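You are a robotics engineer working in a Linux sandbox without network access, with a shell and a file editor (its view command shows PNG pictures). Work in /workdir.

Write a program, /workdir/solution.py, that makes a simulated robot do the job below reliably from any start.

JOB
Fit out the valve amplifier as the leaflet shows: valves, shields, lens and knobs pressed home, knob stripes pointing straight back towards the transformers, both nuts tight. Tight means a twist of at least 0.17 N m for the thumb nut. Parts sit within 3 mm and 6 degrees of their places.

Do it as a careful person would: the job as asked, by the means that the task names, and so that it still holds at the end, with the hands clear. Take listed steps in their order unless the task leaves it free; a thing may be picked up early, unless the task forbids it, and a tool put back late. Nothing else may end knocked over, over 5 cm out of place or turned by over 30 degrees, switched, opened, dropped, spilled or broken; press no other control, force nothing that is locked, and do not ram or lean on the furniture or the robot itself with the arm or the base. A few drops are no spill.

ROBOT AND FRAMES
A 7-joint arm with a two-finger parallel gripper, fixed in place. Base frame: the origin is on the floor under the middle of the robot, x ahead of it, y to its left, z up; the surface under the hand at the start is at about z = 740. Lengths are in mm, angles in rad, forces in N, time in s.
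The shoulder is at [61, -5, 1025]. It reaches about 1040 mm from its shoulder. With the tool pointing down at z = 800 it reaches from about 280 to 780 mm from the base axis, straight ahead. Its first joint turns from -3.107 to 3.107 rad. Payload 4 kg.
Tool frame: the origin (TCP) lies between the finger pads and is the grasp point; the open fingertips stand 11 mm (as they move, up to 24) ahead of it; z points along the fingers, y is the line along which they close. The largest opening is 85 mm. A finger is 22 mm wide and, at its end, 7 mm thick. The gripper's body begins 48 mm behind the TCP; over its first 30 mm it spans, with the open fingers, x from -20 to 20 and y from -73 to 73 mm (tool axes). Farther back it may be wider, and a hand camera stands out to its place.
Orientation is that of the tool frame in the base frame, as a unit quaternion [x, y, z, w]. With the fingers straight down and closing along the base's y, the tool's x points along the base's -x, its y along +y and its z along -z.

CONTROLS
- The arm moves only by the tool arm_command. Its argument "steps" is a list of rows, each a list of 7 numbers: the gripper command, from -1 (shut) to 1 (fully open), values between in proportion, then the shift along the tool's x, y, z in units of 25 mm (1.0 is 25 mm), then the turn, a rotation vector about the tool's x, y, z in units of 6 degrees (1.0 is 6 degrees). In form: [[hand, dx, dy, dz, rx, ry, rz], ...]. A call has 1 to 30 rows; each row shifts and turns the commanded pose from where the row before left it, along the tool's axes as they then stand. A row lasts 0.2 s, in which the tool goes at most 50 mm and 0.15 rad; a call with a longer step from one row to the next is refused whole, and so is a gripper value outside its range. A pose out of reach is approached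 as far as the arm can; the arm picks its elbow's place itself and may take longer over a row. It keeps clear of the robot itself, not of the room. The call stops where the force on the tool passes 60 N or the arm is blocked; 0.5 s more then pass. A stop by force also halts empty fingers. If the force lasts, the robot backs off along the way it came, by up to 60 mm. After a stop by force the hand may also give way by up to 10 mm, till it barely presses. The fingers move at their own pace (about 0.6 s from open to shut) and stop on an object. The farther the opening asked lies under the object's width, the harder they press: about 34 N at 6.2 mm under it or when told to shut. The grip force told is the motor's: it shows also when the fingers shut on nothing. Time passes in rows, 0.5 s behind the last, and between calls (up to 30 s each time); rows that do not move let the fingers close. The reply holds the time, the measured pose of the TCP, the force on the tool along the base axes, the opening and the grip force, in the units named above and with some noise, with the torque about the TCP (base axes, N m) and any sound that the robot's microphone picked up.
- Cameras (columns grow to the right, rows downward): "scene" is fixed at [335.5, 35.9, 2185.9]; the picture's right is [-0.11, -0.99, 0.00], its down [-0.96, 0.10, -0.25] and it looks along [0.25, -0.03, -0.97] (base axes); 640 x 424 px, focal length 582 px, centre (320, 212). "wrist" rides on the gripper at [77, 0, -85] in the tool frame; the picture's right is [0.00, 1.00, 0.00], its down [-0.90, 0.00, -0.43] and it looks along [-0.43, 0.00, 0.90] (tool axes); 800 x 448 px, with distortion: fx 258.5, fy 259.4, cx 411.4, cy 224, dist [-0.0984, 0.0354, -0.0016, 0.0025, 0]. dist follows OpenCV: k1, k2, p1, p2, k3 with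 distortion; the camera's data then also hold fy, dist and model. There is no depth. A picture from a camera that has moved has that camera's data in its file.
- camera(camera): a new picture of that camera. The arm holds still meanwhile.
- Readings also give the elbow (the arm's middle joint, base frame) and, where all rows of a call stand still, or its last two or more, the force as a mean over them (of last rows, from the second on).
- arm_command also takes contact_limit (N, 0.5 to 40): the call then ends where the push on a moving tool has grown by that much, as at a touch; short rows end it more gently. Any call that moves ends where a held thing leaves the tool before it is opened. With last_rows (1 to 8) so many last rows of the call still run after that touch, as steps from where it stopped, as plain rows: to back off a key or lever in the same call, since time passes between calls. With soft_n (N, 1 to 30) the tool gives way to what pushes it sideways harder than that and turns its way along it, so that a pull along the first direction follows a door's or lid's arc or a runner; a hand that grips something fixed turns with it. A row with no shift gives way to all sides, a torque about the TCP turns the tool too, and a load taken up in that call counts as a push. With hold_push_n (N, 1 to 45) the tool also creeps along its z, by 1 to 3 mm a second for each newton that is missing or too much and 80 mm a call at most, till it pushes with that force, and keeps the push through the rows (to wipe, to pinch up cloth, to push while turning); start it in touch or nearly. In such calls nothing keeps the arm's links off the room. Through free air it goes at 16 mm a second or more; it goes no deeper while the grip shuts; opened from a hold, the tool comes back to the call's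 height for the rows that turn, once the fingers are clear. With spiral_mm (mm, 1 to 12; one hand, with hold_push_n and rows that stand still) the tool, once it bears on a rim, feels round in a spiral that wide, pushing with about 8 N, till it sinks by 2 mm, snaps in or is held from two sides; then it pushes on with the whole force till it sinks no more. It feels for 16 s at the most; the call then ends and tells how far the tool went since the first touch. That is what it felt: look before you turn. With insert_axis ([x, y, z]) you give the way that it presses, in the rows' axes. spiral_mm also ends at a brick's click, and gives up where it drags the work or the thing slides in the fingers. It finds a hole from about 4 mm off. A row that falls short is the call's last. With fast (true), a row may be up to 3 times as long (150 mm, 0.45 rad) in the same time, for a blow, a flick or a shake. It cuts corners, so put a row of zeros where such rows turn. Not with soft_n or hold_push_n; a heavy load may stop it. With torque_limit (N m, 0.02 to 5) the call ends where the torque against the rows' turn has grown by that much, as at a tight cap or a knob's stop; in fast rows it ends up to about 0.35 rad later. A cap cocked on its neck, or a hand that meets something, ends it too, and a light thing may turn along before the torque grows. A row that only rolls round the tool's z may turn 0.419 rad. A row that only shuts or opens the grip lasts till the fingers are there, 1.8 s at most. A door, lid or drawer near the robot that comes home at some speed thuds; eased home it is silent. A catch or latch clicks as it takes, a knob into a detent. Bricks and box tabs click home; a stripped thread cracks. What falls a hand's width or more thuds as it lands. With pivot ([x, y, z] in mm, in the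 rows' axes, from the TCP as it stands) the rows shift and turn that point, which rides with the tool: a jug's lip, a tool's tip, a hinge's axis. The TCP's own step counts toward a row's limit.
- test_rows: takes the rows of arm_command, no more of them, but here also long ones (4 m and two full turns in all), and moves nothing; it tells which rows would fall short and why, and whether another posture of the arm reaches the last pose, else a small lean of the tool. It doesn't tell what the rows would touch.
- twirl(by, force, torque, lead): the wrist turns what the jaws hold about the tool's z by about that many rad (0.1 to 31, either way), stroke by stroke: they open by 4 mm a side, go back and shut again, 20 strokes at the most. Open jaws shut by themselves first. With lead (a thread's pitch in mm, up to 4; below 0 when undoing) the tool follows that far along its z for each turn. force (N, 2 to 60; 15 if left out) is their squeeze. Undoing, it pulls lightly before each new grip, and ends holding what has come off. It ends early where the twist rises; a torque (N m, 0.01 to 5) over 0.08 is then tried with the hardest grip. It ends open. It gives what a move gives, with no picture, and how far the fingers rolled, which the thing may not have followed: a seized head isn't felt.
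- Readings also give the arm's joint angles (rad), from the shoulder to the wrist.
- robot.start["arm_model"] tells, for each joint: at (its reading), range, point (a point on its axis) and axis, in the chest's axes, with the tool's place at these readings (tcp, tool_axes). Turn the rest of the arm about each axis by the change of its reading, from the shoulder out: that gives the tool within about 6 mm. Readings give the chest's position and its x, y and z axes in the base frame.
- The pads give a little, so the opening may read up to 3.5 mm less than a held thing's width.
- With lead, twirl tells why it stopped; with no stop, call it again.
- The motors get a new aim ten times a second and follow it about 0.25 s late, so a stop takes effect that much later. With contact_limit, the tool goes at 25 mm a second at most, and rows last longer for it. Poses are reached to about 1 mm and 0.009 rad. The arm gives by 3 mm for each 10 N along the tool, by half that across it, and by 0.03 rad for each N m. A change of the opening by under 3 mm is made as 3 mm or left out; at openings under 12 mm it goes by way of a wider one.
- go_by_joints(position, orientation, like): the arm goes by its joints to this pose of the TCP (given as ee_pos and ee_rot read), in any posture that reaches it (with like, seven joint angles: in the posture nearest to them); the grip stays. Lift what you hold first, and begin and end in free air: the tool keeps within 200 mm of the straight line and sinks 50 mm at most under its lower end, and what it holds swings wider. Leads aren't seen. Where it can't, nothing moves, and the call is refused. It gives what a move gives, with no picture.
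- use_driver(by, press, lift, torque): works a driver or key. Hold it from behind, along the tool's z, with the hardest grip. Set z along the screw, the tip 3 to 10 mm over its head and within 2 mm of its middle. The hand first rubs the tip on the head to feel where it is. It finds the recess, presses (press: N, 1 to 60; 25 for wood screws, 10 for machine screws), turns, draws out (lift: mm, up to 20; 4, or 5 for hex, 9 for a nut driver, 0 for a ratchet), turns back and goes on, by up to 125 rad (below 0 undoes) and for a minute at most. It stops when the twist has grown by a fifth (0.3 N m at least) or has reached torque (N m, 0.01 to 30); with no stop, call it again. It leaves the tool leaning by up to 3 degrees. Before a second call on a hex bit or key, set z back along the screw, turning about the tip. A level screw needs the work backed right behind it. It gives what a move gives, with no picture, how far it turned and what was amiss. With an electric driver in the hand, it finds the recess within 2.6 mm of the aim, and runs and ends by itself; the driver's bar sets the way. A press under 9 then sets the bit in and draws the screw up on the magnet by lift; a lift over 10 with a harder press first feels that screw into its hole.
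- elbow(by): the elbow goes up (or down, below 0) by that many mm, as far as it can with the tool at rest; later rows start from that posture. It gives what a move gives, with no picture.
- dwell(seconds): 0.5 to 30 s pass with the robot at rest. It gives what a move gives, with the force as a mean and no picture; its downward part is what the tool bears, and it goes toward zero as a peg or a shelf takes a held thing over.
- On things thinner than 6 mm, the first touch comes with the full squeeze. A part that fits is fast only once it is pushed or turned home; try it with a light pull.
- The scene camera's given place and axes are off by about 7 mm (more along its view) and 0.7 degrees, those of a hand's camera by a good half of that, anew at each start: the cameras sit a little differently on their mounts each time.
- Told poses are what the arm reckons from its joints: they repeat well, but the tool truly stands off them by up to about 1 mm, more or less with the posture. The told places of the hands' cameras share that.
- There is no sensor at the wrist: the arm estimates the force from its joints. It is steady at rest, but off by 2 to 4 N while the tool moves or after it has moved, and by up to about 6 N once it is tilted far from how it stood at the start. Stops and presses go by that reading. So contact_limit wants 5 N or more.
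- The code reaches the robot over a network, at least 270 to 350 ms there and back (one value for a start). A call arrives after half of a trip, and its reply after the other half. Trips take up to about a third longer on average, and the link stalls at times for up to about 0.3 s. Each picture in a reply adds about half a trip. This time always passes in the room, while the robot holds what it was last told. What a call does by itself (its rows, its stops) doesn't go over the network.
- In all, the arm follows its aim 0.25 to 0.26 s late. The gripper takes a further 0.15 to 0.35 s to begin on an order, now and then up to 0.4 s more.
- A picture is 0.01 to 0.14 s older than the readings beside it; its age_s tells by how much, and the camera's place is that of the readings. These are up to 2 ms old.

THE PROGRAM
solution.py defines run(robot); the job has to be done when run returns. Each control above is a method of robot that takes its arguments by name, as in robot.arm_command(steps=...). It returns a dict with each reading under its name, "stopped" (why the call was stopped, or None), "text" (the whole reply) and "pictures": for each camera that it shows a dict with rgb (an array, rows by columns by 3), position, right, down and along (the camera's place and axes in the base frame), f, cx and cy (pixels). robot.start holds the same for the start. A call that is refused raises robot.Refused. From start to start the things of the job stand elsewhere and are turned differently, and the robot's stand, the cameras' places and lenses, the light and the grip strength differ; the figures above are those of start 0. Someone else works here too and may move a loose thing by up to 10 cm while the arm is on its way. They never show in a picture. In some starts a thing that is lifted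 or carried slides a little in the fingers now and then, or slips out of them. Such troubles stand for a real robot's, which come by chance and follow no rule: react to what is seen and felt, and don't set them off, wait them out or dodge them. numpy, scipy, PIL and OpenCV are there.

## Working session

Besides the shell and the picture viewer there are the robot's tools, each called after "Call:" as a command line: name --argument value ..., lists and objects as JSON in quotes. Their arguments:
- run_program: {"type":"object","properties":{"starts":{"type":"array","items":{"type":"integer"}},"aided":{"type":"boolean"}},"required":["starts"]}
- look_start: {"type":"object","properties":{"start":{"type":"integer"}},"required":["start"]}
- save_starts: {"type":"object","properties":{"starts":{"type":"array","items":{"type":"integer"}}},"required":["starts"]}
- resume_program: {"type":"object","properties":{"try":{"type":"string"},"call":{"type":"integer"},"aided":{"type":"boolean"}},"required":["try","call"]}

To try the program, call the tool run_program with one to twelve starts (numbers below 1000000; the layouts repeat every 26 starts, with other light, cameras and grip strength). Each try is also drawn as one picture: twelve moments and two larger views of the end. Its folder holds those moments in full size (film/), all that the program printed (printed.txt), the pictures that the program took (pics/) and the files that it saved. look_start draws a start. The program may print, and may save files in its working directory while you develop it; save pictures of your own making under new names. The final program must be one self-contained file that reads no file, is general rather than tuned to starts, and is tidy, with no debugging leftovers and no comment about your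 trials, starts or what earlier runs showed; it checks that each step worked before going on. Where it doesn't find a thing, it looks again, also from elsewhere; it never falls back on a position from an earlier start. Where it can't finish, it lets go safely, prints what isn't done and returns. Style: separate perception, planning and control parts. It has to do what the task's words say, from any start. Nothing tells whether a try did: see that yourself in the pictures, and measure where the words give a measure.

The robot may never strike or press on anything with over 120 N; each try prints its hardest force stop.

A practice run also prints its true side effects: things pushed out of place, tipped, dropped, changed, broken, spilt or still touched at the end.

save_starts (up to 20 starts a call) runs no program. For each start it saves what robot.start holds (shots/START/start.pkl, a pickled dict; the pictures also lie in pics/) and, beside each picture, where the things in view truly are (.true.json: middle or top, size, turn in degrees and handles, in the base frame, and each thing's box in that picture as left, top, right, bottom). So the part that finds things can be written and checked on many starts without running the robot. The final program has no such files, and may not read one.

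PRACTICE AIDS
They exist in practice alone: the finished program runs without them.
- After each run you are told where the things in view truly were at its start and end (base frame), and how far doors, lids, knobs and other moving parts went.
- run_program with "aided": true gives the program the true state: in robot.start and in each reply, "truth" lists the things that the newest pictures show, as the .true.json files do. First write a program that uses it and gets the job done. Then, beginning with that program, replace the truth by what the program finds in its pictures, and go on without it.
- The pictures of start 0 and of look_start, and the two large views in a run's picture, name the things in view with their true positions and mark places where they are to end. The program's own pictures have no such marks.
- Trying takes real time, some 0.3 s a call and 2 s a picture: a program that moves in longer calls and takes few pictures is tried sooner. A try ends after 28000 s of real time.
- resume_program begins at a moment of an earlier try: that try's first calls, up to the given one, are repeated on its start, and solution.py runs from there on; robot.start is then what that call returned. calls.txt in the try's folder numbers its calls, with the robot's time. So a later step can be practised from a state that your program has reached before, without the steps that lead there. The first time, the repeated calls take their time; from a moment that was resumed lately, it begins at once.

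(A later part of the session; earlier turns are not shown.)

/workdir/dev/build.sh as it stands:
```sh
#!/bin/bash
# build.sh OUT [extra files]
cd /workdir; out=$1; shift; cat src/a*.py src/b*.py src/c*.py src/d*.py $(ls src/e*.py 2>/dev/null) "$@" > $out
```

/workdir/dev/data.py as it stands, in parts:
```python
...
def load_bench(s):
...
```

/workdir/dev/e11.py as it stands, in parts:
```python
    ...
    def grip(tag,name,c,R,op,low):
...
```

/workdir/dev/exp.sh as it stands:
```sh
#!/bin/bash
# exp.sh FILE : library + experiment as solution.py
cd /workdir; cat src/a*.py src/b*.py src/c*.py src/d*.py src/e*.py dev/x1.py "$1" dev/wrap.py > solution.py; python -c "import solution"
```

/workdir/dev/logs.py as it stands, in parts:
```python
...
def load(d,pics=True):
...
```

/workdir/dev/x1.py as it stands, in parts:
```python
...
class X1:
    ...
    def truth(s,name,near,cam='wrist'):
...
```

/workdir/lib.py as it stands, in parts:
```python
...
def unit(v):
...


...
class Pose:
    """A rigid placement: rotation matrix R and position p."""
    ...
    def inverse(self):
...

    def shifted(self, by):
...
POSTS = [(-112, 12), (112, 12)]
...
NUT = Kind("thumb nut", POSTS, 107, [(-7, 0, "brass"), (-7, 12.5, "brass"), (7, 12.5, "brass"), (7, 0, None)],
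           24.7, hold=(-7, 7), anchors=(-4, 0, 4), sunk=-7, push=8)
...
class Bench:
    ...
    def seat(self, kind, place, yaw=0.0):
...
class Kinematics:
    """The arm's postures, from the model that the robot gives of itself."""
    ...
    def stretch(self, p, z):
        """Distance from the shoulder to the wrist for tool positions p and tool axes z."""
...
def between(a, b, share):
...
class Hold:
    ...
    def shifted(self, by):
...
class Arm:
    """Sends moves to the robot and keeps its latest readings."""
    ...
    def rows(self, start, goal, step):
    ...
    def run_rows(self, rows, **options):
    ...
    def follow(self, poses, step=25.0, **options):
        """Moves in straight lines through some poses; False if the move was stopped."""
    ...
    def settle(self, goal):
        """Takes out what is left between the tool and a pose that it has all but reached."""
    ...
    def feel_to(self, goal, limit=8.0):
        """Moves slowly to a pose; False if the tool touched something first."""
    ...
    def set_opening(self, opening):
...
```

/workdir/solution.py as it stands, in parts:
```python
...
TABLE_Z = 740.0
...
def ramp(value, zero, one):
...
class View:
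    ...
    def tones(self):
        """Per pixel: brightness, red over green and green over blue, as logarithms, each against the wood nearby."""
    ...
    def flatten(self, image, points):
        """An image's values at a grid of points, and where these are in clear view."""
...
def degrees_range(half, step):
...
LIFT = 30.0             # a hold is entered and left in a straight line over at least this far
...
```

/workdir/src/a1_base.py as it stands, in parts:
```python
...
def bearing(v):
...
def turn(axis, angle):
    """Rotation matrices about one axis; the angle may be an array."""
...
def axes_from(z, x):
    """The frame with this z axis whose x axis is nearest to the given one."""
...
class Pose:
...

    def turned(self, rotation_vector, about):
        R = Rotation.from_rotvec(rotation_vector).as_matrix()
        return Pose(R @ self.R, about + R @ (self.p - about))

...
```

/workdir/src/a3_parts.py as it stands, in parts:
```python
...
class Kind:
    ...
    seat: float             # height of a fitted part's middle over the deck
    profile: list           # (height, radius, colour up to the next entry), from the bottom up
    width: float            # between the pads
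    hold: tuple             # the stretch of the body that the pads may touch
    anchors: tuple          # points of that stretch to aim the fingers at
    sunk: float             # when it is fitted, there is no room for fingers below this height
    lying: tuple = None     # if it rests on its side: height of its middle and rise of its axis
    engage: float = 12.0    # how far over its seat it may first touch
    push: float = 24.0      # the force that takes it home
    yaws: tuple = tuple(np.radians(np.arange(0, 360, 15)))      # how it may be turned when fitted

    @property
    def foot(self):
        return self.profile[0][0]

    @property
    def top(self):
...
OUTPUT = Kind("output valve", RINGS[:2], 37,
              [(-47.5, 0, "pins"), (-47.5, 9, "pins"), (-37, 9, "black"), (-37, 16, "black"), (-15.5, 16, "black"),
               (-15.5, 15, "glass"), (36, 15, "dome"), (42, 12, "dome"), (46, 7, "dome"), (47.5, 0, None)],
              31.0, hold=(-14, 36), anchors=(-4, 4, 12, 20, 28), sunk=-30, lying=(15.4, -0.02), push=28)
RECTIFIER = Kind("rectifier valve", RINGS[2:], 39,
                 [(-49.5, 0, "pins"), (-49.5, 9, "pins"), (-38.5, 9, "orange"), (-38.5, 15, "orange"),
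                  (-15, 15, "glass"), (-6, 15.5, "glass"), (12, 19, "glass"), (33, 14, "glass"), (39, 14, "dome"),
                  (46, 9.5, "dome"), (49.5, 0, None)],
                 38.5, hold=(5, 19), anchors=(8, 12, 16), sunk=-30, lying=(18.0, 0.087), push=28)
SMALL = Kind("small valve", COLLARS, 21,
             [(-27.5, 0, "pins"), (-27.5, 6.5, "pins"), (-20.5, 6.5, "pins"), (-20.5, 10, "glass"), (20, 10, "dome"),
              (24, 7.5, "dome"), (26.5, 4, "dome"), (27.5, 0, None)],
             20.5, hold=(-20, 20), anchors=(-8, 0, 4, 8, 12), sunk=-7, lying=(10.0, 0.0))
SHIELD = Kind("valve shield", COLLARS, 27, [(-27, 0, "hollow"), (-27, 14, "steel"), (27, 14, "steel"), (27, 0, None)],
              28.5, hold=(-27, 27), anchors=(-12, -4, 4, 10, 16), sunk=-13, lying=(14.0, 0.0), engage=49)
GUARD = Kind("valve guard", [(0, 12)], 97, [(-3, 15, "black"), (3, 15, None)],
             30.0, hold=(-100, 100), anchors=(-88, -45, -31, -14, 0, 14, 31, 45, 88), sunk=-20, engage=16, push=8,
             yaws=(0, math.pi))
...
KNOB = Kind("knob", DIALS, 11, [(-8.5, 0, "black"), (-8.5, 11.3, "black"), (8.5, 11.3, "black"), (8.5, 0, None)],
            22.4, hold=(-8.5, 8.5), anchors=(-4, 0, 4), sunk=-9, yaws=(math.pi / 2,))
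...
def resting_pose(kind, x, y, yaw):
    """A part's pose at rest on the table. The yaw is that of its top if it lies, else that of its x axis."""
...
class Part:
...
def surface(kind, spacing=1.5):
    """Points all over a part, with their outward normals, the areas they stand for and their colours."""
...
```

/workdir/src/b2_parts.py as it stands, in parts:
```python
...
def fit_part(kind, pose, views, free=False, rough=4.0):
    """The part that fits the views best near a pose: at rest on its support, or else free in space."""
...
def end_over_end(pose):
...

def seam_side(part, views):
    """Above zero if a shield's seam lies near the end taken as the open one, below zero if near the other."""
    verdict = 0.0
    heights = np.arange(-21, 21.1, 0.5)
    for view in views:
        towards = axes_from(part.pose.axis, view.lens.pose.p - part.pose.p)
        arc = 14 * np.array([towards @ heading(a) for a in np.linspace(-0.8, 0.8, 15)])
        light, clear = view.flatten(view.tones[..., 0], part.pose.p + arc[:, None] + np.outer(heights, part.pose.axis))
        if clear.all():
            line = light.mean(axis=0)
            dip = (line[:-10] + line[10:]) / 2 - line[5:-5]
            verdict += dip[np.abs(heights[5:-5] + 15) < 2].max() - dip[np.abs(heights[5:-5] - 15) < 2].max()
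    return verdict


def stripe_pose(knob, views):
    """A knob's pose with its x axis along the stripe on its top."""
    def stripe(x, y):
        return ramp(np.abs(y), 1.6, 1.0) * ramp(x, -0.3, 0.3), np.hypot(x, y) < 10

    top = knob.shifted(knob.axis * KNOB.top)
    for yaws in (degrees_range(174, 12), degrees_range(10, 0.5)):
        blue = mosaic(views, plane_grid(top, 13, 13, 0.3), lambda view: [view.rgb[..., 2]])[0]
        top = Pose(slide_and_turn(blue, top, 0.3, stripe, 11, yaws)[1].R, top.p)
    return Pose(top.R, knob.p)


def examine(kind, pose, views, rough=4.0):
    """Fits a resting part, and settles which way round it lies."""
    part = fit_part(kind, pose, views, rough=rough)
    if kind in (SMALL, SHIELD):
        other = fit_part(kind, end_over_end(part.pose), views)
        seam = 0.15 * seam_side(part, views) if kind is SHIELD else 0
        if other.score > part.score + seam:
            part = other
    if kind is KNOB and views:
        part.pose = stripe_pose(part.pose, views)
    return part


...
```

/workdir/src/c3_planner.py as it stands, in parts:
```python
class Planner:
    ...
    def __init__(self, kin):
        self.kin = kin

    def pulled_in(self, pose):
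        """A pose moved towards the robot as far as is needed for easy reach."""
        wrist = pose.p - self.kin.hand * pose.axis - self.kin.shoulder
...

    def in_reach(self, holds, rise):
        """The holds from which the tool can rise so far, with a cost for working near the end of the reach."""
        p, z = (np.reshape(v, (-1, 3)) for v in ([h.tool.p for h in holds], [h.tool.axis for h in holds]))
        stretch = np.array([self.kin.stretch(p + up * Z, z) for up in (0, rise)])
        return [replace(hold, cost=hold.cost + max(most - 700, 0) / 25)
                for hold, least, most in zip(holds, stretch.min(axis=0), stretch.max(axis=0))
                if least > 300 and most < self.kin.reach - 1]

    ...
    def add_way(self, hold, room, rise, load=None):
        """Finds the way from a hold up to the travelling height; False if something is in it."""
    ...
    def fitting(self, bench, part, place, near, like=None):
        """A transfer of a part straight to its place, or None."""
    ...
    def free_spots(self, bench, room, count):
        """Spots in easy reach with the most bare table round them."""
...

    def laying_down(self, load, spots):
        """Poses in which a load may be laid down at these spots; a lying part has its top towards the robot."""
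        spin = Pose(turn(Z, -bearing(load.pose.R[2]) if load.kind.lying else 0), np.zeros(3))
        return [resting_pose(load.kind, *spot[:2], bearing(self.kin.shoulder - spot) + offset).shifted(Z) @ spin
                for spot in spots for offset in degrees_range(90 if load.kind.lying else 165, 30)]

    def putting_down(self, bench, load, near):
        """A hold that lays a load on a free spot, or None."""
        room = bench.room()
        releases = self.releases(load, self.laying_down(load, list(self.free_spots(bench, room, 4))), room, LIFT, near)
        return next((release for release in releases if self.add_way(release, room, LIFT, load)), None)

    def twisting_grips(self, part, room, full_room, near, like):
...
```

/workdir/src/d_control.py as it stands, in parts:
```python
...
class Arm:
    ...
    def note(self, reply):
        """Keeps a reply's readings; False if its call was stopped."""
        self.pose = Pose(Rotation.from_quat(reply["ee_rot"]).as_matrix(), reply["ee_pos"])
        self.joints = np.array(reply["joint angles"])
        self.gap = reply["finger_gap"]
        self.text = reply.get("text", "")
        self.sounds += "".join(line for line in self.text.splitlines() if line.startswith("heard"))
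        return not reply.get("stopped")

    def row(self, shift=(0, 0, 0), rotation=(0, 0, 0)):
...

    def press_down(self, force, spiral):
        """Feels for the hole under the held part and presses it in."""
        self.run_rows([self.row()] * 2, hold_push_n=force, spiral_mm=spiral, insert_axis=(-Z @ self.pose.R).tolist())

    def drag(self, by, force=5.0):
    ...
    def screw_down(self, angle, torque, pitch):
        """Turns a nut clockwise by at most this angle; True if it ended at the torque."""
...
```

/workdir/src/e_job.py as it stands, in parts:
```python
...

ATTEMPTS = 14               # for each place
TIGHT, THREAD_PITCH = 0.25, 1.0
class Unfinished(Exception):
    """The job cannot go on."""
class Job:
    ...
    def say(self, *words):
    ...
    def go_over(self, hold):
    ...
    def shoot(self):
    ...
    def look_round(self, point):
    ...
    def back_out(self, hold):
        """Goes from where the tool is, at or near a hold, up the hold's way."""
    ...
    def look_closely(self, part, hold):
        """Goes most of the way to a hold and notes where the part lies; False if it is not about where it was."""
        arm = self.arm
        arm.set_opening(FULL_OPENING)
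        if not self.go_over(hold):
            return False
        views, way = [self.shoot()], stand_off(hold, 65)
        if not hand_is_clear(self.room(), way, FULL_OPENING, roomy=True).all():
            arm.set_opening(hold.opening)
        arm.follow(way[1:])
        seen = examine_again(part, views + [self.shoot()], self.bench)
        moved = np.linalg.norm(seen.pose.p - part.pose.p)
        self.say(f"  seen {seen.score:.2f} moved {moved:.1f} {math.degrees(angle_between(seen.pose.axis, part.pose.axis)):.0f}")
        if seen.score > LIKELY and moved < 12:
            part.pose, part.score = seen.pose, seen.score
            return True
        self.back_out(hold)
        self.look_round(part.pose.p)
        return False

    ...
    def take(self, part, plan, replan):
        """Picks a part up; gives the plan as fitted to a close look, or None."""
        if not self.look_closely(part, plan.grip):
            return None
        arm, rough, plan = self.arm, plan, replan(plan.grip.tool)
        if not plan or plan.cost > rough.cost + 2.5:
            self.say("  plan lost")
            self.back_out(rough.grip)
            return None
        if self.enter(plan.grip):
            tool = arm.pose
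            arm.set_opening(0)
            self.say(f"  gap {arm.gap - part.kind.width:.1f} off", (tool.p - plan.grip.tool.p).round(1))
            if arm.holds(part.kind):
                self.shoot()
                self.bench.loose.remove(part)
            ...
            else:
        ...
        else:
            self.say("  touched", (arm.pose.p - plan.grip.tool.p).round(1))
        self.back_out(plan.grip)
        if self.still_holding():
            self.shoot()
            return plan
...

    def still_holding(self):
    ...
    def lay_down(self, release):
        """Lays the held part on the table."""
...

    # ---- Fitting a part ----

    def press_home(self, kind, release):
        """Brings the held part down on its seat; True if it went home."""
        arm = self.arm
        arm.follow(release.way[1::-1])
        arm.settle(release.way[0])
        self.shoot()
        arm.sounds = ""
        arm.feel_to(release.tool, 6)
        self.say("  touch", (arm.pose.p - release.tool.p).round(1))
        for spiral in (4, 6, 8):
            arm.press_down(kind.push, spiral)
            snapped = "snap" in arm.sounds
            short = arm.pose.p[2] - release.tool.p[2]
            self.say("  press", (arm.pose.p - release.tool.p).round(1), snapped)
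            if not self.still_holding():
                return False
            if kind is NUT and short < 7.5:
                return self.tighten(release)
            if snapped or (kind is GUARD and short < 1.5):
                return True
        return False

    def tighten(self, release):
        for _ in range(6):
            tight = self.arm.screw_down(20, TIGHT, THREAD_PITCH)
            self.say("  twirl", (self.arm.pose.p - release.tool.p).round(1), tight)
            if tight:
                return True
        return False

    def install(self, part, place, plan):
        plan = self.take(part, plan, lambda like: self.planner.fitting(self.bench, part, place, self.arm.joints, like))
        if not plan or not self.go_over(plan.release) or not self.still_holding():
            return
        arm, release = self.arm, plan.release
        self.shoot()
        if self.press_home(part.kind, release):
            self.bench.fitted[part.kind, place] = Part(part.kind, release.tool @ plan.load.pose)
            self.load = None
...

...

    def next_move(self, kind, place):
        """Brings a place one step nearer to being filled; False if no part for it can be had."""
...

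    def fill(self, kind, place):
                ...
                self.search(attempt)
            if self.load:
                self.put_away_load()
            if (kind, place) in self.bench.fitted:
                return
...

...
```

```bash
cd /workdir
sed -n 120,130p runs/020_start14/calls.txt | cut -c1-150; sed -n 250,260p runs/020_start14/calls.txt | cut -c1-150
cat > dev/e14.py <<'EOF'
def run(robot):
    x=X1.__new__(X1); a=x.a=Arm(robot); x.r=robot; a.opening=0; P0=a.pose
    for off in ([0,3,0],[4.5,0,0],[-2,0,0],[0,0,0]):
        P=P0.shifted(off); a.follow([P]); a.settle(P); f0=a.reply['wrist_force'][2]; print('off',off,f0,x.truth('valve',P.p))
        a.feel_to(P.shifted(-30*Z),6); T=a.pose; aim=T; out=[('touch',round(T.p[2]-P.p[2]+22,1),a.reply['wrist_force'][2])]
        for i in range(12):
            goal=Pose(P.R,[*P.p[:2],a.pose.p[2]-3.0]); aim=aim@(a.pose.inverse()@goal); a.follow([goal]); r=a.reply
            out.append((round(float(a.pose.p[2]-T.p[2]),1),r['wrist_force'][2]))
            if 'snap' in a.sounds or r['wrist_force'][2]>(15 if any(off) else 38): break
        print(out,a.sounds,(a.pose.p-P.p)[:2],'lag',aim.p-a.pose.p,np.degrees(Rotation.from_matrix(aim.R@a.pose.R.T).as_rotvec()))
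        B=a.pose; a.run_rows(a.rows(aim,between(aim,a.pose,0.8),25)); print(' eased',a.pose.p-B.p,a.reply['wrist_force'])
        if 'snap' in a.sounds: break
        a.follow([P])
    B=a.pose; a.set_opening(a.gap+14); print(a.pose.p-B.p)
EOF
dev/exp.sh dev/e14.py
```

```text
120 276.0 s camera
121 280.4 s go_by_joints
122 285.1 s go_by_joints
123 285.5 s camera
124 287.7 s arm_command
125 288.9 s arm_command
126 289.2 s camera
127 291.4 s arm_command
128 308.8 s arm_command
129 325.8 s arm_command
130 342.9 s arm_command
250 630.5 s arm_command
251 633.1 s arm_command
252 633.4 s camera
253 637.4 s go_by_joints
254 641.8 s go_by_joints
255 642.1 s camera
256 644.5 s arm_command
257 644.8 s camera
258 647.0 s arm_command
259 664.4 s arm_command
260 681.0 s arm_command
```

Call:
resume_program --try "020_start14" --call 125 --aided true

```text
start 14: the program ran to its end; ended at 342 s after 47 calls; force stops 0; side effects: none; picture: runs/025_start14/film.png
truly, at the start (base frame, mm): valve amplifier middle [675.0, -10.0, 821.0], turned -90.0 degrees; valve guard middle [736.0, -338.0, 757.0], turned -107.0 degrees; small valve middle [593.0, 443.0, 750.0], turned -28.0 degrees; small valve middle [527.0, 348.0, 750.0], turned -165.0 degrees; small valve middle [824.0, 280.0, 750.0], turned -77.0 degrees; output valve middle [782.0, 210.0, 755.0], turned 116.0 degrees; output valve middle [479.0, 45.0, 755.0], turned -129.0 degrees; rectifier valve middle [419.0, 227.0, 758.0], turned 117.0 degrees; valve shield middle [777.0, 331.0, 754.0], turned 178.0 degrees; valve shield middle [713.0, 309.0, 754.0], turned 139.0 degrees; valve shield middle [484.0, 330.0, 754.0], turned 148.0 degrees; amplifier knob middle [521.0, -230.0, 748.0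], turned 74.0 degrees; amplifier knob middle [626.0, -310.0, 748.0], turned 136.0 degrees; amplifier knob middle [559.0, -276.0, 748.0], turned -96.0 degrees; amplifier knob middle [645.0, -471.0, 748.0], turned 39.0 degrees; lamp lens middle [465.0, -396.0, 748.0], turned 0.0 degrees
truly, at the end (base frame, mm): valve amplifier middle [675.0, -10.0, 821.0], turned -90.0 degrees; valve guard middle [736.0, -338.0, 757.0], turned -107.0 degrees; small valve middle [593.0, 443.0, 750.0], turned -28.0 degrees; small valve middle [527.0, 348.0, 750.0], turned -165.0 degrees; small valve middle [824.0, 280.0, 750.0], turned -77.0 degrees; output valve middle [687.0, -10.0, 829.0], turned 109.0 degrees; output valve middle [687.0, 52.0, 829.0], turned 122.0 degrees; rectifier valve middle [703.0, -76.0, 836.0], turned 89.0 degrees; valve shield middle [777.0, 331.0, 754.0], turned 178.0 degrees; valve shield middle [713.0, 309.0, 754.0], turned 139.0 degrees; valve shield middle [484.0, 330.0, 754.0], turned 148.0 degrees; amplifier knob middle [521.0, -230.0, 748.0], turned 74.0 degrees; amplifier knob middle [626.0, -310.0, 748.0], turned 136.0 degrees; amplifier knob middle [559.0, -276.0, 748.0], turned -96.0 degrees; amplifier knob middle [645.0, -471.0, 748.0], turned 39.0 degrees; lamp lens middle [465.0, -396.0, 748.0], turned 0.0 degrees
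off [0, 3, 0] 1.7 ([688.0, -68.0, 853.0], 90.0, 0)
[('touch', np.float64(11.1), 5.2), (-0.1, 8.6), (-0.1, 11.3), (-0.1, 13.5), (0.0, 17.6)]  [1.  0.1] lag [ -4.1   0.3 -12. ] [-0.1  1.4  0. ]
 eased [-0.4  0.3  0. ] [-2.6, -2.2, 6.2]
off [4.5, 0, 0] 2.3 ([692.0, -71.0, 852.0], 90.0, 0)
[('touch', np.float64(10.9), 2.1), (0.3, 6.5), (0.3, 11.5), (0.2, 15.2)]  [ 0.2 -0.4] lag [-0.6  0.8 -9.2] [0.1 0.5 0.3]
 eased [0.2 0.3 0.1] [-0.4, -2.0, 5.7]
off [-2, 0, 0] 1.4 ([685.0, -71.0, 853.0], 90.0, 1)
[('touch', np.float64(11.0), 5.4), (0.0, 7.7), (-0.2, 11.9), (-0.3, 14.4), (-0.3, 17.5)]  [ 1.7 -0.1] lag [ -4.9   0.3 -11.7] [ 0.2  1.3 -0.1]
 eased [0.4 0.3 0.1] [-1.7, -2.1, 6.7]
off [0, 0, 0] 1.5 ([687.0, -72.0, 852.0], 90.0, 2)
[('touch', np.float64(10.6), 4.2), (0.1, 6.7), (0.0, 10.2), (-0.1, 13.6), (-0.2, 17.1), (-0.2, 20.5), (-0.2, 23.0), (-0.3, 26.4), (-0.1, 28.9), (-0.1, 32.8), (-0.1, 36.5), (-0.1, 39.5)]  [ 1.2 -0.2] lag [-12.7   1.7 -32.5] [-0.4  3.9 -0.2]
 eased [ 0.  -0.1  0.1] [-0.8, -0.3, 10.3]
[ 0.1 -0.1  0.3]
```

```bash
cd /workdir && cat > dev/e15.py <<'EOF'
def run(robot):
    x=X1.__new__(X1); a=x.a=Arm(robot); x.r=robot; a.opening=0; P0=a.pose; h=unit(P0.axis*[1,1,0]); l=np.cross(Z,h)
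    print(x.truth('valve',P0.p),h); t=robot.start['time_s']
    for d in (h,l):
        out=[]
        for o in np.arange(-2.4,2.5,.6):
            P=P0.shifted(d*o-7*Z); a.follow([P]); a.settle(P)
            a.feel_to(P.shifted(-15*Z),6); out.append('%.1f:%.1f(%.1f)'%(o,a.pose.p[2]-P0.p[2]+22,(a.pose.p-P0.p)@d))
            a.follow([a.pose.shifted(Z*(P.p[2]-a.pose.p[2]))])
        print(*out)
    a.follow([P0]); a.settle(P0); print(x.truth('valve',P0.p),a.reply['time_s']-t)
    P=P0; a.feel_to(P.shifted(-30*Z),6); T=a.pose; aim=T; out=[('touch',round(T.p[2]-P.p[2]+22,1),a.reply['wrist_force'][2])]
    for i in range(12):
        goal=Pose(P.R,[*P.p[:2],a.pose.p[2]-3.0]); aim=aim@(a.pose.inverse()@goal); a.follow([goal]); r=a.reply
        out.append((round(float(a.pose.p[2]-T.p[2]),1),r['wrist_force'][2]))
        if 'snap' in a.sounds or r['wrist_force'][2]>33: break
    print(out,a.sounds); B=a.pose; a.run_rows(a.rows(aim,a.pose,25)); print(' eased',a.pose.p-B.p,a.reply['wrist_force'])
EOF
dev/exp.sh dev/e15.py
```

```text
(no output)
```

Call:
resume_program --try "020_start14" --call 125 --aided true

```text
start 14: the program ran to its end; ended at 388 s after 84 calls; force stops 0; side effects: amp valve5 is still touched; picture: runs/026_start14/film.png
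truly, at the start (base frame, mm): valve amplifier middle [675.0, -10.0, 821.0], turned -90.0 degrees; valve guard middle [736.0, -338.0, 757.0], turned -107.0 degrees; small valve middle [593.0, 443.0, 750.0], turned -28.0 degrees; small valve middle [527.0, 348.0, 750.0], turned -165.0 degrees; small valve middle [824.0, 280.0, 750.0], turned -77.0 degrees; output valve middle [782.0, 210.0, 755.0], turned 116.0 degrees; output valve middle [479.0, 45.0, 755.0], turned -129.0 degrees; rectifier valve middle [419.0, 227.0, 758.0], turned 117.0 degrees; valve shield middle [777.0, 331.0, 754.0], turned 178.0 degrees; valve shield middle [713.0, 309.0, 754.0], turned 139.0 degrees; valve shield middle [484.0, 330.0, 754.0], turned 148.0 degrees; amplifier knob middle [521.0, -230.0, 748.0], turned 74.0 degrees; amplifier knob middle [626.0, -310.0, 748.0], turned 136.0 degrees; amplifier knob middle [559.0, -276.0, 748.0], turned -96.0 degrees; amplifier knob middle [645.0, -471.0, 748.0], turned 39.0 degrees; lamp lens middle [465.0, -396.0, 748.0], turned 0.0 degrees
truly, at the end (base frame, mm): valve amplifier middle [675.0, -10.0, 821.0], turned -90.0 degrees; valve guard middle [736.0, -338.0, 757.0], turned -107.0 degrees; small valve middle [593.0, 443.0, 750.0], turned -28.0 degrees; small valve middle [527.0, 348.0, 750.0], turned -165.0 degrees; small valve middle [824.0, 280.0, 750.0], turned -77.0 degrees; output valve middle [687.0, -10.0, 829.0], turned 109.0 degrees; output valve middle [687.0, 52.0, 829.0], turned 122.0 degrees; rectifier valve middle [687.0, -72.0, 831.0], turned 89.0 degrees; valve shield middle [777.0, 331.0, 754.0], turned 178.0 degrees; valve shield middle [713.0, 309.0, 754.0], turned 139.0 degrees; valve shield middle [484.0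, 330.0, 754.0], turned 148.0 degrees; amplifier knob middle [521.0, -230.0, 748.0], turned 74.0 degrees; amplifier knob middle [626.0, -310.0, 748.0], turned 136.0 degrees; amplifier knob middle [559.0, -276.0, 748.0], turned -96.0 degrees; amplifier knob middle [645.0, -471.0, 748.0], turned 39.0 degrees; lamp lens middle [465.0, -396.0, 748.0], turned 0.0 degrees
([687.0, -71.0, 852.0], 90.0, 0) [ 1.   0.1 -0. ]
-2.4:11.0(-3.2) -1.8:9.0(-1.3) -1.2:9.0(-0.9) -0.6:9.2(-0.0) 0.0:10.0(0.5) 0.6:10.2(1.0) 1.2:8.4(1.2) 1.8:10.2(1.8) 2.4:9.2(1.9)
-2.4:11.2(-2.4) -1.8:10.8(-1.9) -1.2:10.0(-0.8) -0.6:8.6(-0.1) 0.0:9.7(-0.3) 0.6:8.7(-0.3) 1.2:9.8(0.0) 1.8:8.9(0.1) 2.4:11.2(2.7)
([688.0, -71.0, 853.0], 90.0, 1) 87.60000000000002
[('touch', np.float64(9.0), 4.0), (-0.2, 6.0), (-1.1, 9.7), (-2.9, 10.4), (-3.4, 14.6), (-3.9, 18.4), (-4.5, 21.3), (-4.9, 23.7), (-8.9, 21.7)] heard: snap
 eased [-0.3  0.1  0. ] [-1.4, -2.1, 5.0]
```

Call:
resume_program --try "020_start14" --call 256 --aided true

```text
start 14: the program ran to its end; ended at 739 s after 81 calls; force stops 0; side effects: amp valve0 is still touched; picture: runs/027_start14/film.png
truly, at the start (base frame, mm): valve amplifier middle [675.0, -10.0, 821.0], turned -90.0 degrees; valve guard middle [736.0, -338.0, 757.0], turned -107.0 degrees; small valve middle [593.0, 443.0, 750.0], turned -28.0 degrees; small valve middle [527.0, 348.0, 750.0], turned -165.0 degrees; small valve middle [824.0, 280.0, 750.0], turned -77.0 degrees; output valve middle [782.0, 210.0, 755.0], turned 116.0 degrees; output valve middle [479.0, 45.0, 755.0], turned -129.0 degrees; rectifier valve middle [419.0, 227.0, 758.0], turned 117.0 degrees; valve shield middle [777.0, 331.0, 754.0], turned 178.0 degrees; valve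 shield middle [713.0, 309.0, 754.0], turned 139.0 degrees; valve shield middle [484.0, 330.0, 754.0], turned 148.0 degrees; amplifier knob middle [521.0, -230.0, 748.0], turned 74.0 degrees; amplifier knob middle [626.0, -310.0, 748.0], turned 136.0 degrees; amplifier knob middle [559.0, -276.0, 748.0], turned -96.0 degrees; amplifier knob middle [645.0, -471.0, 748.0], turned 39.0 degrees; lamp lens middle [465.0, -396.0, 748.0], turned 0.0 degrees
truly, at the end (base frame, mm): valve amplifier middle [675.0, -10.0, 821.0], turned -90.0 degrees; valve guard middle [736.0, -338.0, 757.0], turned -107.0 degrees; small valve middle [634.0, -54.0, 813.0], turned 127.0 degrees; small valve middle [632.0, 65.0, 813.0], turned -26.0 degrees; small valve middle [824.0, 280.0, 750.0], turned -77.0 degrees; output valve middle [687.0, -10.0, 829.0], turned 109.0 degrees; output valve middle [687.0, 52.0, 829.0], turned 122.0 degrees; rectifier valve middle [687.0, -73.0, 831.0], turned 77.0 degrees; valve shield middle [777.0, 331.0, 754.0], turned 178.0 degrees; valve shield middle [713.0, 309.0, 754.0], turned 139.0 degrees; valve shield middle [484.0, 330.0, 754.0], turned 148.0 degrees; amplifier knob middle [521.0, -230.0, 748.0], turned 74.0 degrees; amplifier knob middle [626.0, -310.0, 748.0], turned 136.0 degrees; amplifier knob middle [559.0, -276.0, 748.0], turned -96.0 degrees; amplifier knob middle [645.0, -471.0, 748.0], turned 39.0 degrees; thumb nut middle [447.0, -53.0, 747.0], turned 64.0 degrees
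([633.0, -54.0, 835.0], 124.0, 1) [ 0.9  0.5 -0. ]
-2.4:5.5(-1.6) -1.8:6.5(-1.6) -1.2:5.8(-1.8) -0.6:7.1(-0.5) 0.0:6.8(0.0) 0.6:7.1(0.1) 1.2:6.9(1.0) 1.8:11.1(2.0) 2.4:11.5(2.8)
-2.4:11.3(-2.9) -1.8:11.0(-1.6) -1.2:10.9(-1.3) -0.6:6.8(0.2) 0.0:5.6(0.5) 0.6:6.4(0.2) 1.2:11.0(1.9) 1.8:11.0(1.5) 2.4:10.8(2.0)
([633.0, -55.0, 836.0], 126.0, 3) 84.89999999999998
[('touch', np.float64(6.4), 4.7), (-1.3, 7.7), (-1.8, 11.3), (-3.2, 15.2), (-3.7, 18.3), (-4.4, 22.9), (-7.3, 22.4)] heard: snap
 eased [-0.1 -0.2 -0.1] [-1.7, 1.4, 7.4]
```

```bash
cd /workdir
cat tmp/dry.sh; sed -n 1,60p tmp/p1.py; cat > tmp/n1.py <<'EOF'
import sys; sys.path.insert(0,'.')
from dev.data import *
for s in range(26):
    if s==17: continue
    b,st=load_bench(s); k=Kinematics(st); o=[]
    for pl in POSTS:
        p=b.seat(NUT,pl).p+Z*(16+8); h=unit((p-k.shoulder)*[1,1,0])
        need=next(t for t in range(60) if k.stretch(p,-Z*math.cos(math.radians(t))+h*math.sin(math.radians(t)))<k.reach-2)
        o.append((round(np.linalg.norm((p-k.shoulder)[:2])),round(k.stretch(p,-Z)),need))
    print(s,round(k.reach),o,end=' | ' if s%2==0 else '\n')
EOF
python tmp/n1.py
```

```text
cd /workdir; dev/build.sh lib.py && export OMP_NUM_THREADS=1 OPENBLAS_NUM_THREADS=1 && (timeout 570 python tmp/p1.py 0 1 2 3 4 5 6 7 8 9 10 11 12 > tmp/o1.txt 2>&1 & timeout 570 python tmp/p1.py 13 14 15 16 18 19 20 21 22 23 24 25 > tmp/o2.txt 2>&1; wait; cat tmp/o1.txt tmp/o2.txt)
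import sys,time; sys.path.insert(0,'.')
from dev.data import *
def dry(s,verbose=False):
    b,st=load_bench(s); kin=Kinematics(st); pl=Planner(kin); q=np.array(st['joint angles']); out=[]; t0=time.time(); nr=0
    for kind in LEAFLET_ORDER:
        o=[]
        for place in sorted(kind.places,key=lambda p:-np.linalg.norm(b.amp([*p,0])-kin.shoulder)):
            tag=''; moved=set()
            for attempt in range(8):
                cands=sorted([p for p in b.loose if p.kind is kind],key=lambda p:np.linalg.norm(p.pose.p-kin.shoulder))
                part=cands[0]; done=False
                pr=pl.fitting(b,part,place,q)
                if pr and (pr.cost<8 or part in moved): done=True
                else:
                    pf=None if part in moved else pl.fetching(b,part,q)
                    if pf and pf.grip.cost<10: pr=pf; moved.add(part)
                    else:
                        sh=None if part in moved else pl.shoving(b,part,q)
                        if sh:
                            d=sh.outcome.p-part.pose.p; tag+=f"{'T' if sh.on_top else 'S'}{np.linalg.norm(d):.0f}>"
                            if verbose: print('shove',kind.name,part.pose.p.round(),d.round(),sh.on_top,sh.start.tool.axis.round(2),round(sh.start.cost,1),round(math.degrees(angle_between(d,spine_of(part)))))
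                            part.pose=sh.outcome; continue
                        if pf: pr=pf; moved.add(part)
                        elif pr: done=True
                if not pr: tag+='NONE'+str(cands[0].pose.p.round()[:2]); b.loose.remove(cands[0]); b.fitted[kind,place]=Part(kind,b.seat(kind,place)); break
                g,r,load=pr.grip,pr.release,pr.load; room=b.room(without=[part])
                q1=kin.posture(g.way[-1],g.posture,5.)[0]; q2=kin.posture(r.way[-1],r.posture,5.)[0]
                R1=pl.route(q,q1,room,85,None); R2=pl.route(q1,q2,room,kind.width,load)
                if verbose:
                    t=part.pose.inverse()@g.tool
                    print(kind.name,place,done,part.pose.p.round(),'slant',round(math.degrees(angle_between(t.axis,-Z))),'roll',round(math.degrees(math.asin(g.tool.R[2,1]))),'load',load.pose.p.round(1),'open',g.opening-kind.width,r.opening-kind.width,'rel z',r.tool.axis.round(2),'camz',g.tool.R[2,0].round(2),round(g.cost,1),round(r.cost,1))
                    if R1 is None: print('  !',q.round(1),q1.round(1))
                    if R2 is None: print('  !!',q1.round(1),q2.round(1))
                q=q2
                tag+=('' if done else 'f' if abs((g.tool@load.pose).axis@part.pose.axis)>.999 else 'w%d_'%round(math.degrees(angle_between((g.tool@load.pose).axis,part.pose.axis))))+(f'{pr.cost:.0f}' if pr.cost>6.5 else '.')+''.join('!' if R is None else '' for R in (R1,R2))
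                part.pose=r.tool@load.pose
                if done: b.loose.remove(part); b.fitted[kind,place]=part; break
                tag+='>'
            o.append(tag)
        out.append(kind.name[:2]+' '+' '.join(o))
    print(s,f'{time.time()-t0:.0f}s',' | '.join(out),flush=True)
if __name__=='__main__':
    for s in sys.argv[1:]: dry(int(s.strip('v')),'v' in s)
0 729 [(709, 739, 3), (686, 717, 0)] | 1 729 [(679, 710, 0), (698, 728, 1)]
2 729 [(628, 661, 0), (649, 681, 0)] | 3 729 [(628, 662, 0), (650, 682, 0)]
4 729 [(630, 663, 0), (651, 683, 0)] | 5 729 [(596, 631, 0), (686, 717, 0)]
6 729 [(581, 617, 0), (603, 638, 0)] | 7 729 [(586, 622, 0), (590, 625, 0)]
8 729 [(678, 709, 0), (713, 743, 4)] | 9 729 [(635, 669, 0), (639, 672, 0)]
10 729 [(731, 760, 7), (517, 557, 0)] | 11 729 [(596, 631, 0), (687, 718, 0)]
12 729 [(647, 680, 0), (665, 697, 0)] | 13 729 [(555, 593, 0), (332, 392, 0)]
14 729 [(636, 669, 0), (639, 672, 0)] | 15 729 [(627, 661, 0), (682, 713, 0)]
16 729 [(629, 662, 0), (747, 775, 10)] | 18 729 [(578, 614, 0), (637, 670, 0)] | 19 729 [(694, 725, 0), (681, 712, 0)]
20 729 [(587, 623, 0), (591, 626, 0)] | 21 729 [(685, 716, 0), (688, 719, 0)]
22 729 [(629, 662, 0), (650, 682, 0)] | 23 729 [(532, 571, 0), (755, 783, 11)]
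24 729 [(596, 631, 0), (687, 718, 0)] | 25 729 [(356, 412, 0), (575, 611, 0)]
```

```bash
cd /workdir && python - <<'EOF'
import re
def sub(path, old, new):
    s=open(path).read(); assert s.count(old)==1,(path,old,s.count(old)); open(path,'w').write(s.replace(old,new))
# ---- shield polarity
s=open('src/b2_parts.py').read()
a=s.index('def seam_side'); b=s.index('def stripe_pose')
s=s[:a]+'''def open_end_evidence(shield, views):
    """Above zero if a shield's seam and its dark mouth are at the end taken as the open one."""
    evidence, heights = 0.0, np.arange(-15, 15.1, 0.5)
    for view in views:
        eye = view.lens.pose.p
        towards = axes_from(shield.axis, eye - shield.p)
        arc = 14 * turn(Z, np.linspace(-0.8, 0.8, 15))[..., 0] @ towards.T
        light, clear = view.flatten(view.tones[..., 0], shield.p + arc[:, None] + np.outer(heights, shield.axis))
        if clear.all():
            line = light.mean(axis=0)
            dip = (line[:-8] + line[8:]) / 2 - line[4:-4]
            evidence += dip[np.abs(heights[4:-4] + 10) < 2].max() - dip[np.abs(heights[4:-4] - 10) < 2].max()
            end = np.sign((eye - shield.p) @ shield.axis)
            face = shield(Z * end * SHIELD.top + 8 * turn(Z, degrees_range(170, 20))[..., 0])
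            facing = unit(eye - face.mean(axis=0)) @ shield.axis * end
            darkness = -0.75 - np.median(view.flatten(view.tones[..., 0], face[None])[0])
            evidence -= 0.15 * end * np.clip(darkness, -0.3 * ramp(facing, 0.35, 0.55), 0.4 * ramp(facing, 0.1, 0.25))
    return evidence


'''+s[b:]
a=s.index('    if kind in (SMALL, SHIELD):'); b=s.index('    if kind is KNOB and views:')
s=s[:a]+'''    if kind is SMALL:
        part = max(part, fit_part(kind, end_over_end(part.pose), views), key=lambda part: part.score)
    if kind is SHIELD and open_end_evidence(part.pose, views) < -0.005:
        part = fit_part(kind, end_over_end(part.pose), views, rough=1.5)
'''+s[b:]
open('src/b2_parts.py','w').write(s)

sub('src/a1_base.py','''    def turned(self, rotation_vector, about):''','''    def at_height(self, z):
        return Pose(self.R, [*self.p[:2], z])

    def turned(self, rotation_vector, about):''')

# ---- control
sub('src/d_control.py','''    def press_down(self, force, spiral):
        """Feels for the hole under the held part and presses it in."""
        self.run_rows([self.row()] * 2, hold_push_n=force, spiral_mm=spiral, insert_axis=(-Z @ self.pose.R).tolist())
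''','''    def press_down(self, line, most, unloaded):
        """Pushes the held part down a line for as long as it yields, then eases off; True if it snapped home.

        The arm bends under a push, so each short step also steers the tool back to the line.
        """
        aim, touch, self.sounds = self.pose, self.pose.p[2], ""
        for _ in range(16):
            step = line.at_height(self.pose.p[2] - 3)
            aim = aim @ self.pose.inverse() @ step
            if not self.follow([step]):
                return "snap" in self.sounds
            if "snap" in self.sounds or self.force[2] - unloaded > min(13 + 8 * (touch - self.pose.p[2]), most):
                break
        self.say("   push", round(self.force[2] - unloaded), round(touch - self.pose.p[2], 1))
        self.run_rows(self.rows(aim, self.pose, 25.0))
        return "snap" in self.sounds
''')
sub('src/d_control.py','''        self.gap = reply["finger_gap"]
''','''        self.gap, self.force = reply["finger_gap"], np.array(reply["wrist_force"])
''')
sub('src/a3_parts.py','''    push: float = 24.0      # the force that takes it home''','''    push: float = 36.0      # the most that it is pushed with''')
s=open('src/a3_parts.py').read().replace(', push=28)',')'); open('src/a3_parts.py','w').write(s)

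# ---- planner: lay-down at a slope, mishaps
sub('src/c3_planner.py','''    def laying_down(self, load, spots):
        """Poses in which a load may be laid down at these spots; a lying part has its top towards the robot."""
        spin = Pose(turn(Z, -bearing(load.pose.R[2]) if load.kind.lying else 0), np.zeros(3))
        return [resting_pose(load.kind, *spot[:2], bearing(self.kin.shoulder - spot) + offset).shifted(Z) @ spin
                for spot in spots for offset in degrees_range(90 if load.kind.lying else 165, 30)]

    def putting_down(self, bench, load, near):
        """A hold that lays a load on a free spot, or None."""
        room = bench.room()
        releases = self.releases(load, self.laying_down(load, list(self.free_spots(bench, room, 4))), room, LIFT, near)
        return next((release for release in releases if self.add_way(release, room, LIFT, load)), None)
''','''    def laying_down(self, load, spots, slope=0.0):
        """Poses in which a load may be laid down at these spots.

        A lying part has its top towards the robot, raised by a slope.
        """
        kind, poses = load.kind, []
        spin = Pose(turn(Y, -slope) @ turn(Z, -bearing(load.pose.R[2])) if kind.lying else np.eye(3), np.zeros(3))
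        for spot, offset in itertools.product(spots, degrees_range(90 if kind.lying else 165, 30)):
            pose = resting_pose(kind, *spot[:2], bearing(self.kin.shoulder - spot) + offset) @ spin
            poses.append(pose.shifted(Z * (TABLE_Z + 1 - pose(surface(kind, 2.0)[0])[:, 2].min())))
        return poses

    def putting_down(self, bench, load, near):
        """Holds that lay a load on a free spot, as flat as the grip allows."""
        room = bench.room()
        spots = list(self.free_spots(bench, room, 4))
        for slope in np.radians([0, 15, 30, 45, 60]):
            releases = self.releases(load, self.laying_down(load, spots, slope), room, LIFT, near)
            yield from itertools.islice((hold for hold in releases if self.add_way(hold, room, LIFT, load)), 3)
''')
sub('src/c3_planner.py','''        self.kin = kin

''','''        self.kin = kin
        self.mishaps = []       # poses of the tool at which a hold went wrong

''')
sub('src/c3_planner.py','''        return [replace(hold, cost=hold.cost + max(most - 700, 0) / 25)
''','''        return [replace(hold, cost=hold.cost + max(most - 700, 0) / 25 + self.ill_fame(hold.tool))
''')
sub('src/c3_planner.py','''    def in_reach(self, holds, rise):''','''    def ill_fame(self, tool):
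        """The added cost of a hold that is much like some that went wrong."""
        return 1.5 * sum(np.linalg.norm(tool.p - pose.p) < 25 and np.trace(tool.R.T @ pose.R) > 2.9
                         for pose in self.mishaps)

    def in_reach(self, holds, rise):''')
open('src/c4_looks.py','a').write('''

def probing_lines(tool):
    """A pose of the tool over a hole, and then others ever farther round it.

    The pads centre a part between them, so the poses spread less that way.
    """
    across = unit(tool.R[:, 1] * [1, 1, 0])
    spots = [(1.8 * (i + j % 2 / 2), 1.4 * j) for i in range(-4, 5) for j in range(-2, 3)]
    spots.sort(key=lambda spot: math.hypot(spot[0], 1.7 * spot[1]))
    return [tool.shifted(x * np.cross(across, Z) + y * across) for x, y in spots[:27]]
''')

s=open('src/e_job.py').read()
a=s.index('    # ---- Fitting a part ----'); b=s.index('    def next_move')
s=s[:a]+'''    # ---- Fitting a part ----

    def soundings(self, kind, release):
        """Sets the held part down at its place and round it; yields the tool's line whenever it gets lower than yet."""
        arm, seat = self.arm, release.tool.p[2]
        lowest, hover = math.inf, seat + kind.engage + 5
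        for line in probing_lines(release.tool):
            arm.follow([arm.pose.at_height(hover), line.at_height(hover)])
            arm.settle(line.at_height(hover))
            unloaded = arm.force[2]
            arm.feel_to(line.at_height(seat - 8), 6)
            self.say("  touch", (arm.pose.p - release.tool.p).round(1))
            if not self.still_holding():
                return
            hover = max(hover, arm.pose.p[2] + 4)
            if arm.pose.p[2] < lowest - 0.5:
                lowest = arm.pose.p[2]
                yield line, unloaded

    def bring_home(self, kind, release):
        """Finds the hole or the stud under the held part, and presses or screws the part home; True if it went."""
        arm = self.arm
        arm.follow(release.way[1::-1])
        self.shoot()
        for line, unloaded in self.soundings(kind, release):
            snapped = arm.press_down(line, kind.push, unloaded)
            short = arm.pose.p[2] - release.tool.p[2]
            self.say("  press", (arm.pose.p - release.tool.p).round(1), snapped)
            if kind is NUT and short < 7.5:
                return self.tighten(release)
            if snapped or (kind is GUARD and short < 4):
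                return True
        return False

    def tighten(self, release):
        for _ in range(6):
            tight = self.arm.screw_down(20, TIGHT, THREAD_PITCH)
            self.say("  twirl", (self.arm.pose.p - release.tool.p).round(1), tight, self.arm.text.splitlines()[-3:])
            if tight:
                return True
        return False

    def install(self, part, place, plan):
        plan = self.take(part, plan, lambda like: self.planner.fitting(self.bench, part, place, self.arm.joints, like))
        if not plan or not self.go_over(plan.release) or not self.still_holding():
            return
        arm, release = self.arm, plan.release
        self.shoot()
        if self.bring_home(part.kind, release):
            self.bench.fitted[part.kind, place] = Part(part.kind, release.tool @ plan.load.pose)
            self.load = None
            arm.set_opening(release.opening)
        else:
            self.planner.mishaps.append(release.tool)
        self.back_out(release)
        self.shoot()

    def put_away_load(self):
        """Lays the held part, if there is one, on a free spot."""
        for release in self.planner.putting_down(self.bench, self.load, self.arm.joints) if self.load else ():
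            spot = release.tool.p
            self.lay_down(release)
            if not self.load:
                return self.look_round(spot)
        if self.load:
            raise Unfinished("there is no room to lay a part down")

'''+s[b:]
s=s.replace('''            if self.load:
                self.put_away_load()
''','''            self.put_away_load()
''')
s=s.replace('''            self.say("  touched", (arm.pose.p - plan.grip.tool.p).round(1))
''','''            self.say("  touched", (arm.pose.p - plan.grip.tool.p).round(1))
        if not self.load:
            self.planner.mishaps.append(plan.grip.tool)
''')
s=s.replace('''            self.say("  plan lost")
''','''            self.say("  plan lost")
            self.planner.mishaps.append(rough.grip.tool)
''')
s=s.replace('''        if not self.go_over(hold):
            return False
        views, way''','''        if not self.go_over(hold):
            self.planner.mishaps.append(hold.tool)
            return False
        views, way''')
s=s.replace('ATTEMPTS = 14 ','ATTEMPTS = 9  ')
open('src/e_job.py','w').write(s)
EOF
cat > dev/half2.py <<'EOF'


_fill = Job.fill
def _skip(self, kind, place):
    if kind in (OUTPUT, RECTIFIER, SMALL, SHIELD):
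        self.bench.fitted[kind, place] = Part(kind, self.bench.seat(kind, place))
    else:
        try: _fill(self, kind, place)
        except Unfinished as e:
            print("Not done:", e)
            if self.load: raise
Job.fill = _skip
ATTEMPTS = 4
EOF
dev/build.sh solution.py dev/half2.py dev/wrap.py && python -c "
import solution as s, numpy as np
print(np.round([l.p[:2] for l in s.probing_lines(s.Pose(np.eye(3),[0,0,0]))],1).tolist())"
```

```text
[[0.0, 0.0], [-1.8, 0.0], [1.8, 0.0], [-0.9, -1.4], [-0.9, 1.4], [0.9, -1.4], [0.9, 1.4], [-2.7, -1.4], [-2.7, 1.4], [2.7, -1.4], [2.7, 1.4], [-3.6, 0.0], [3.6, 0.0], [0.0, -2.8], [0.0, 2.8], [-1.8, -2.8], [-1.8, 2.8], [1.8, -2.8], [1.8, 2.8], [-4.5, -1.4], [-4.5, 1.4], [4.5, -1.4], [4.5, 1.4], [-5.4, 0.0], [5.4, 0.0], [-3.6, -2.8], [-3.6, 2.8]]
```

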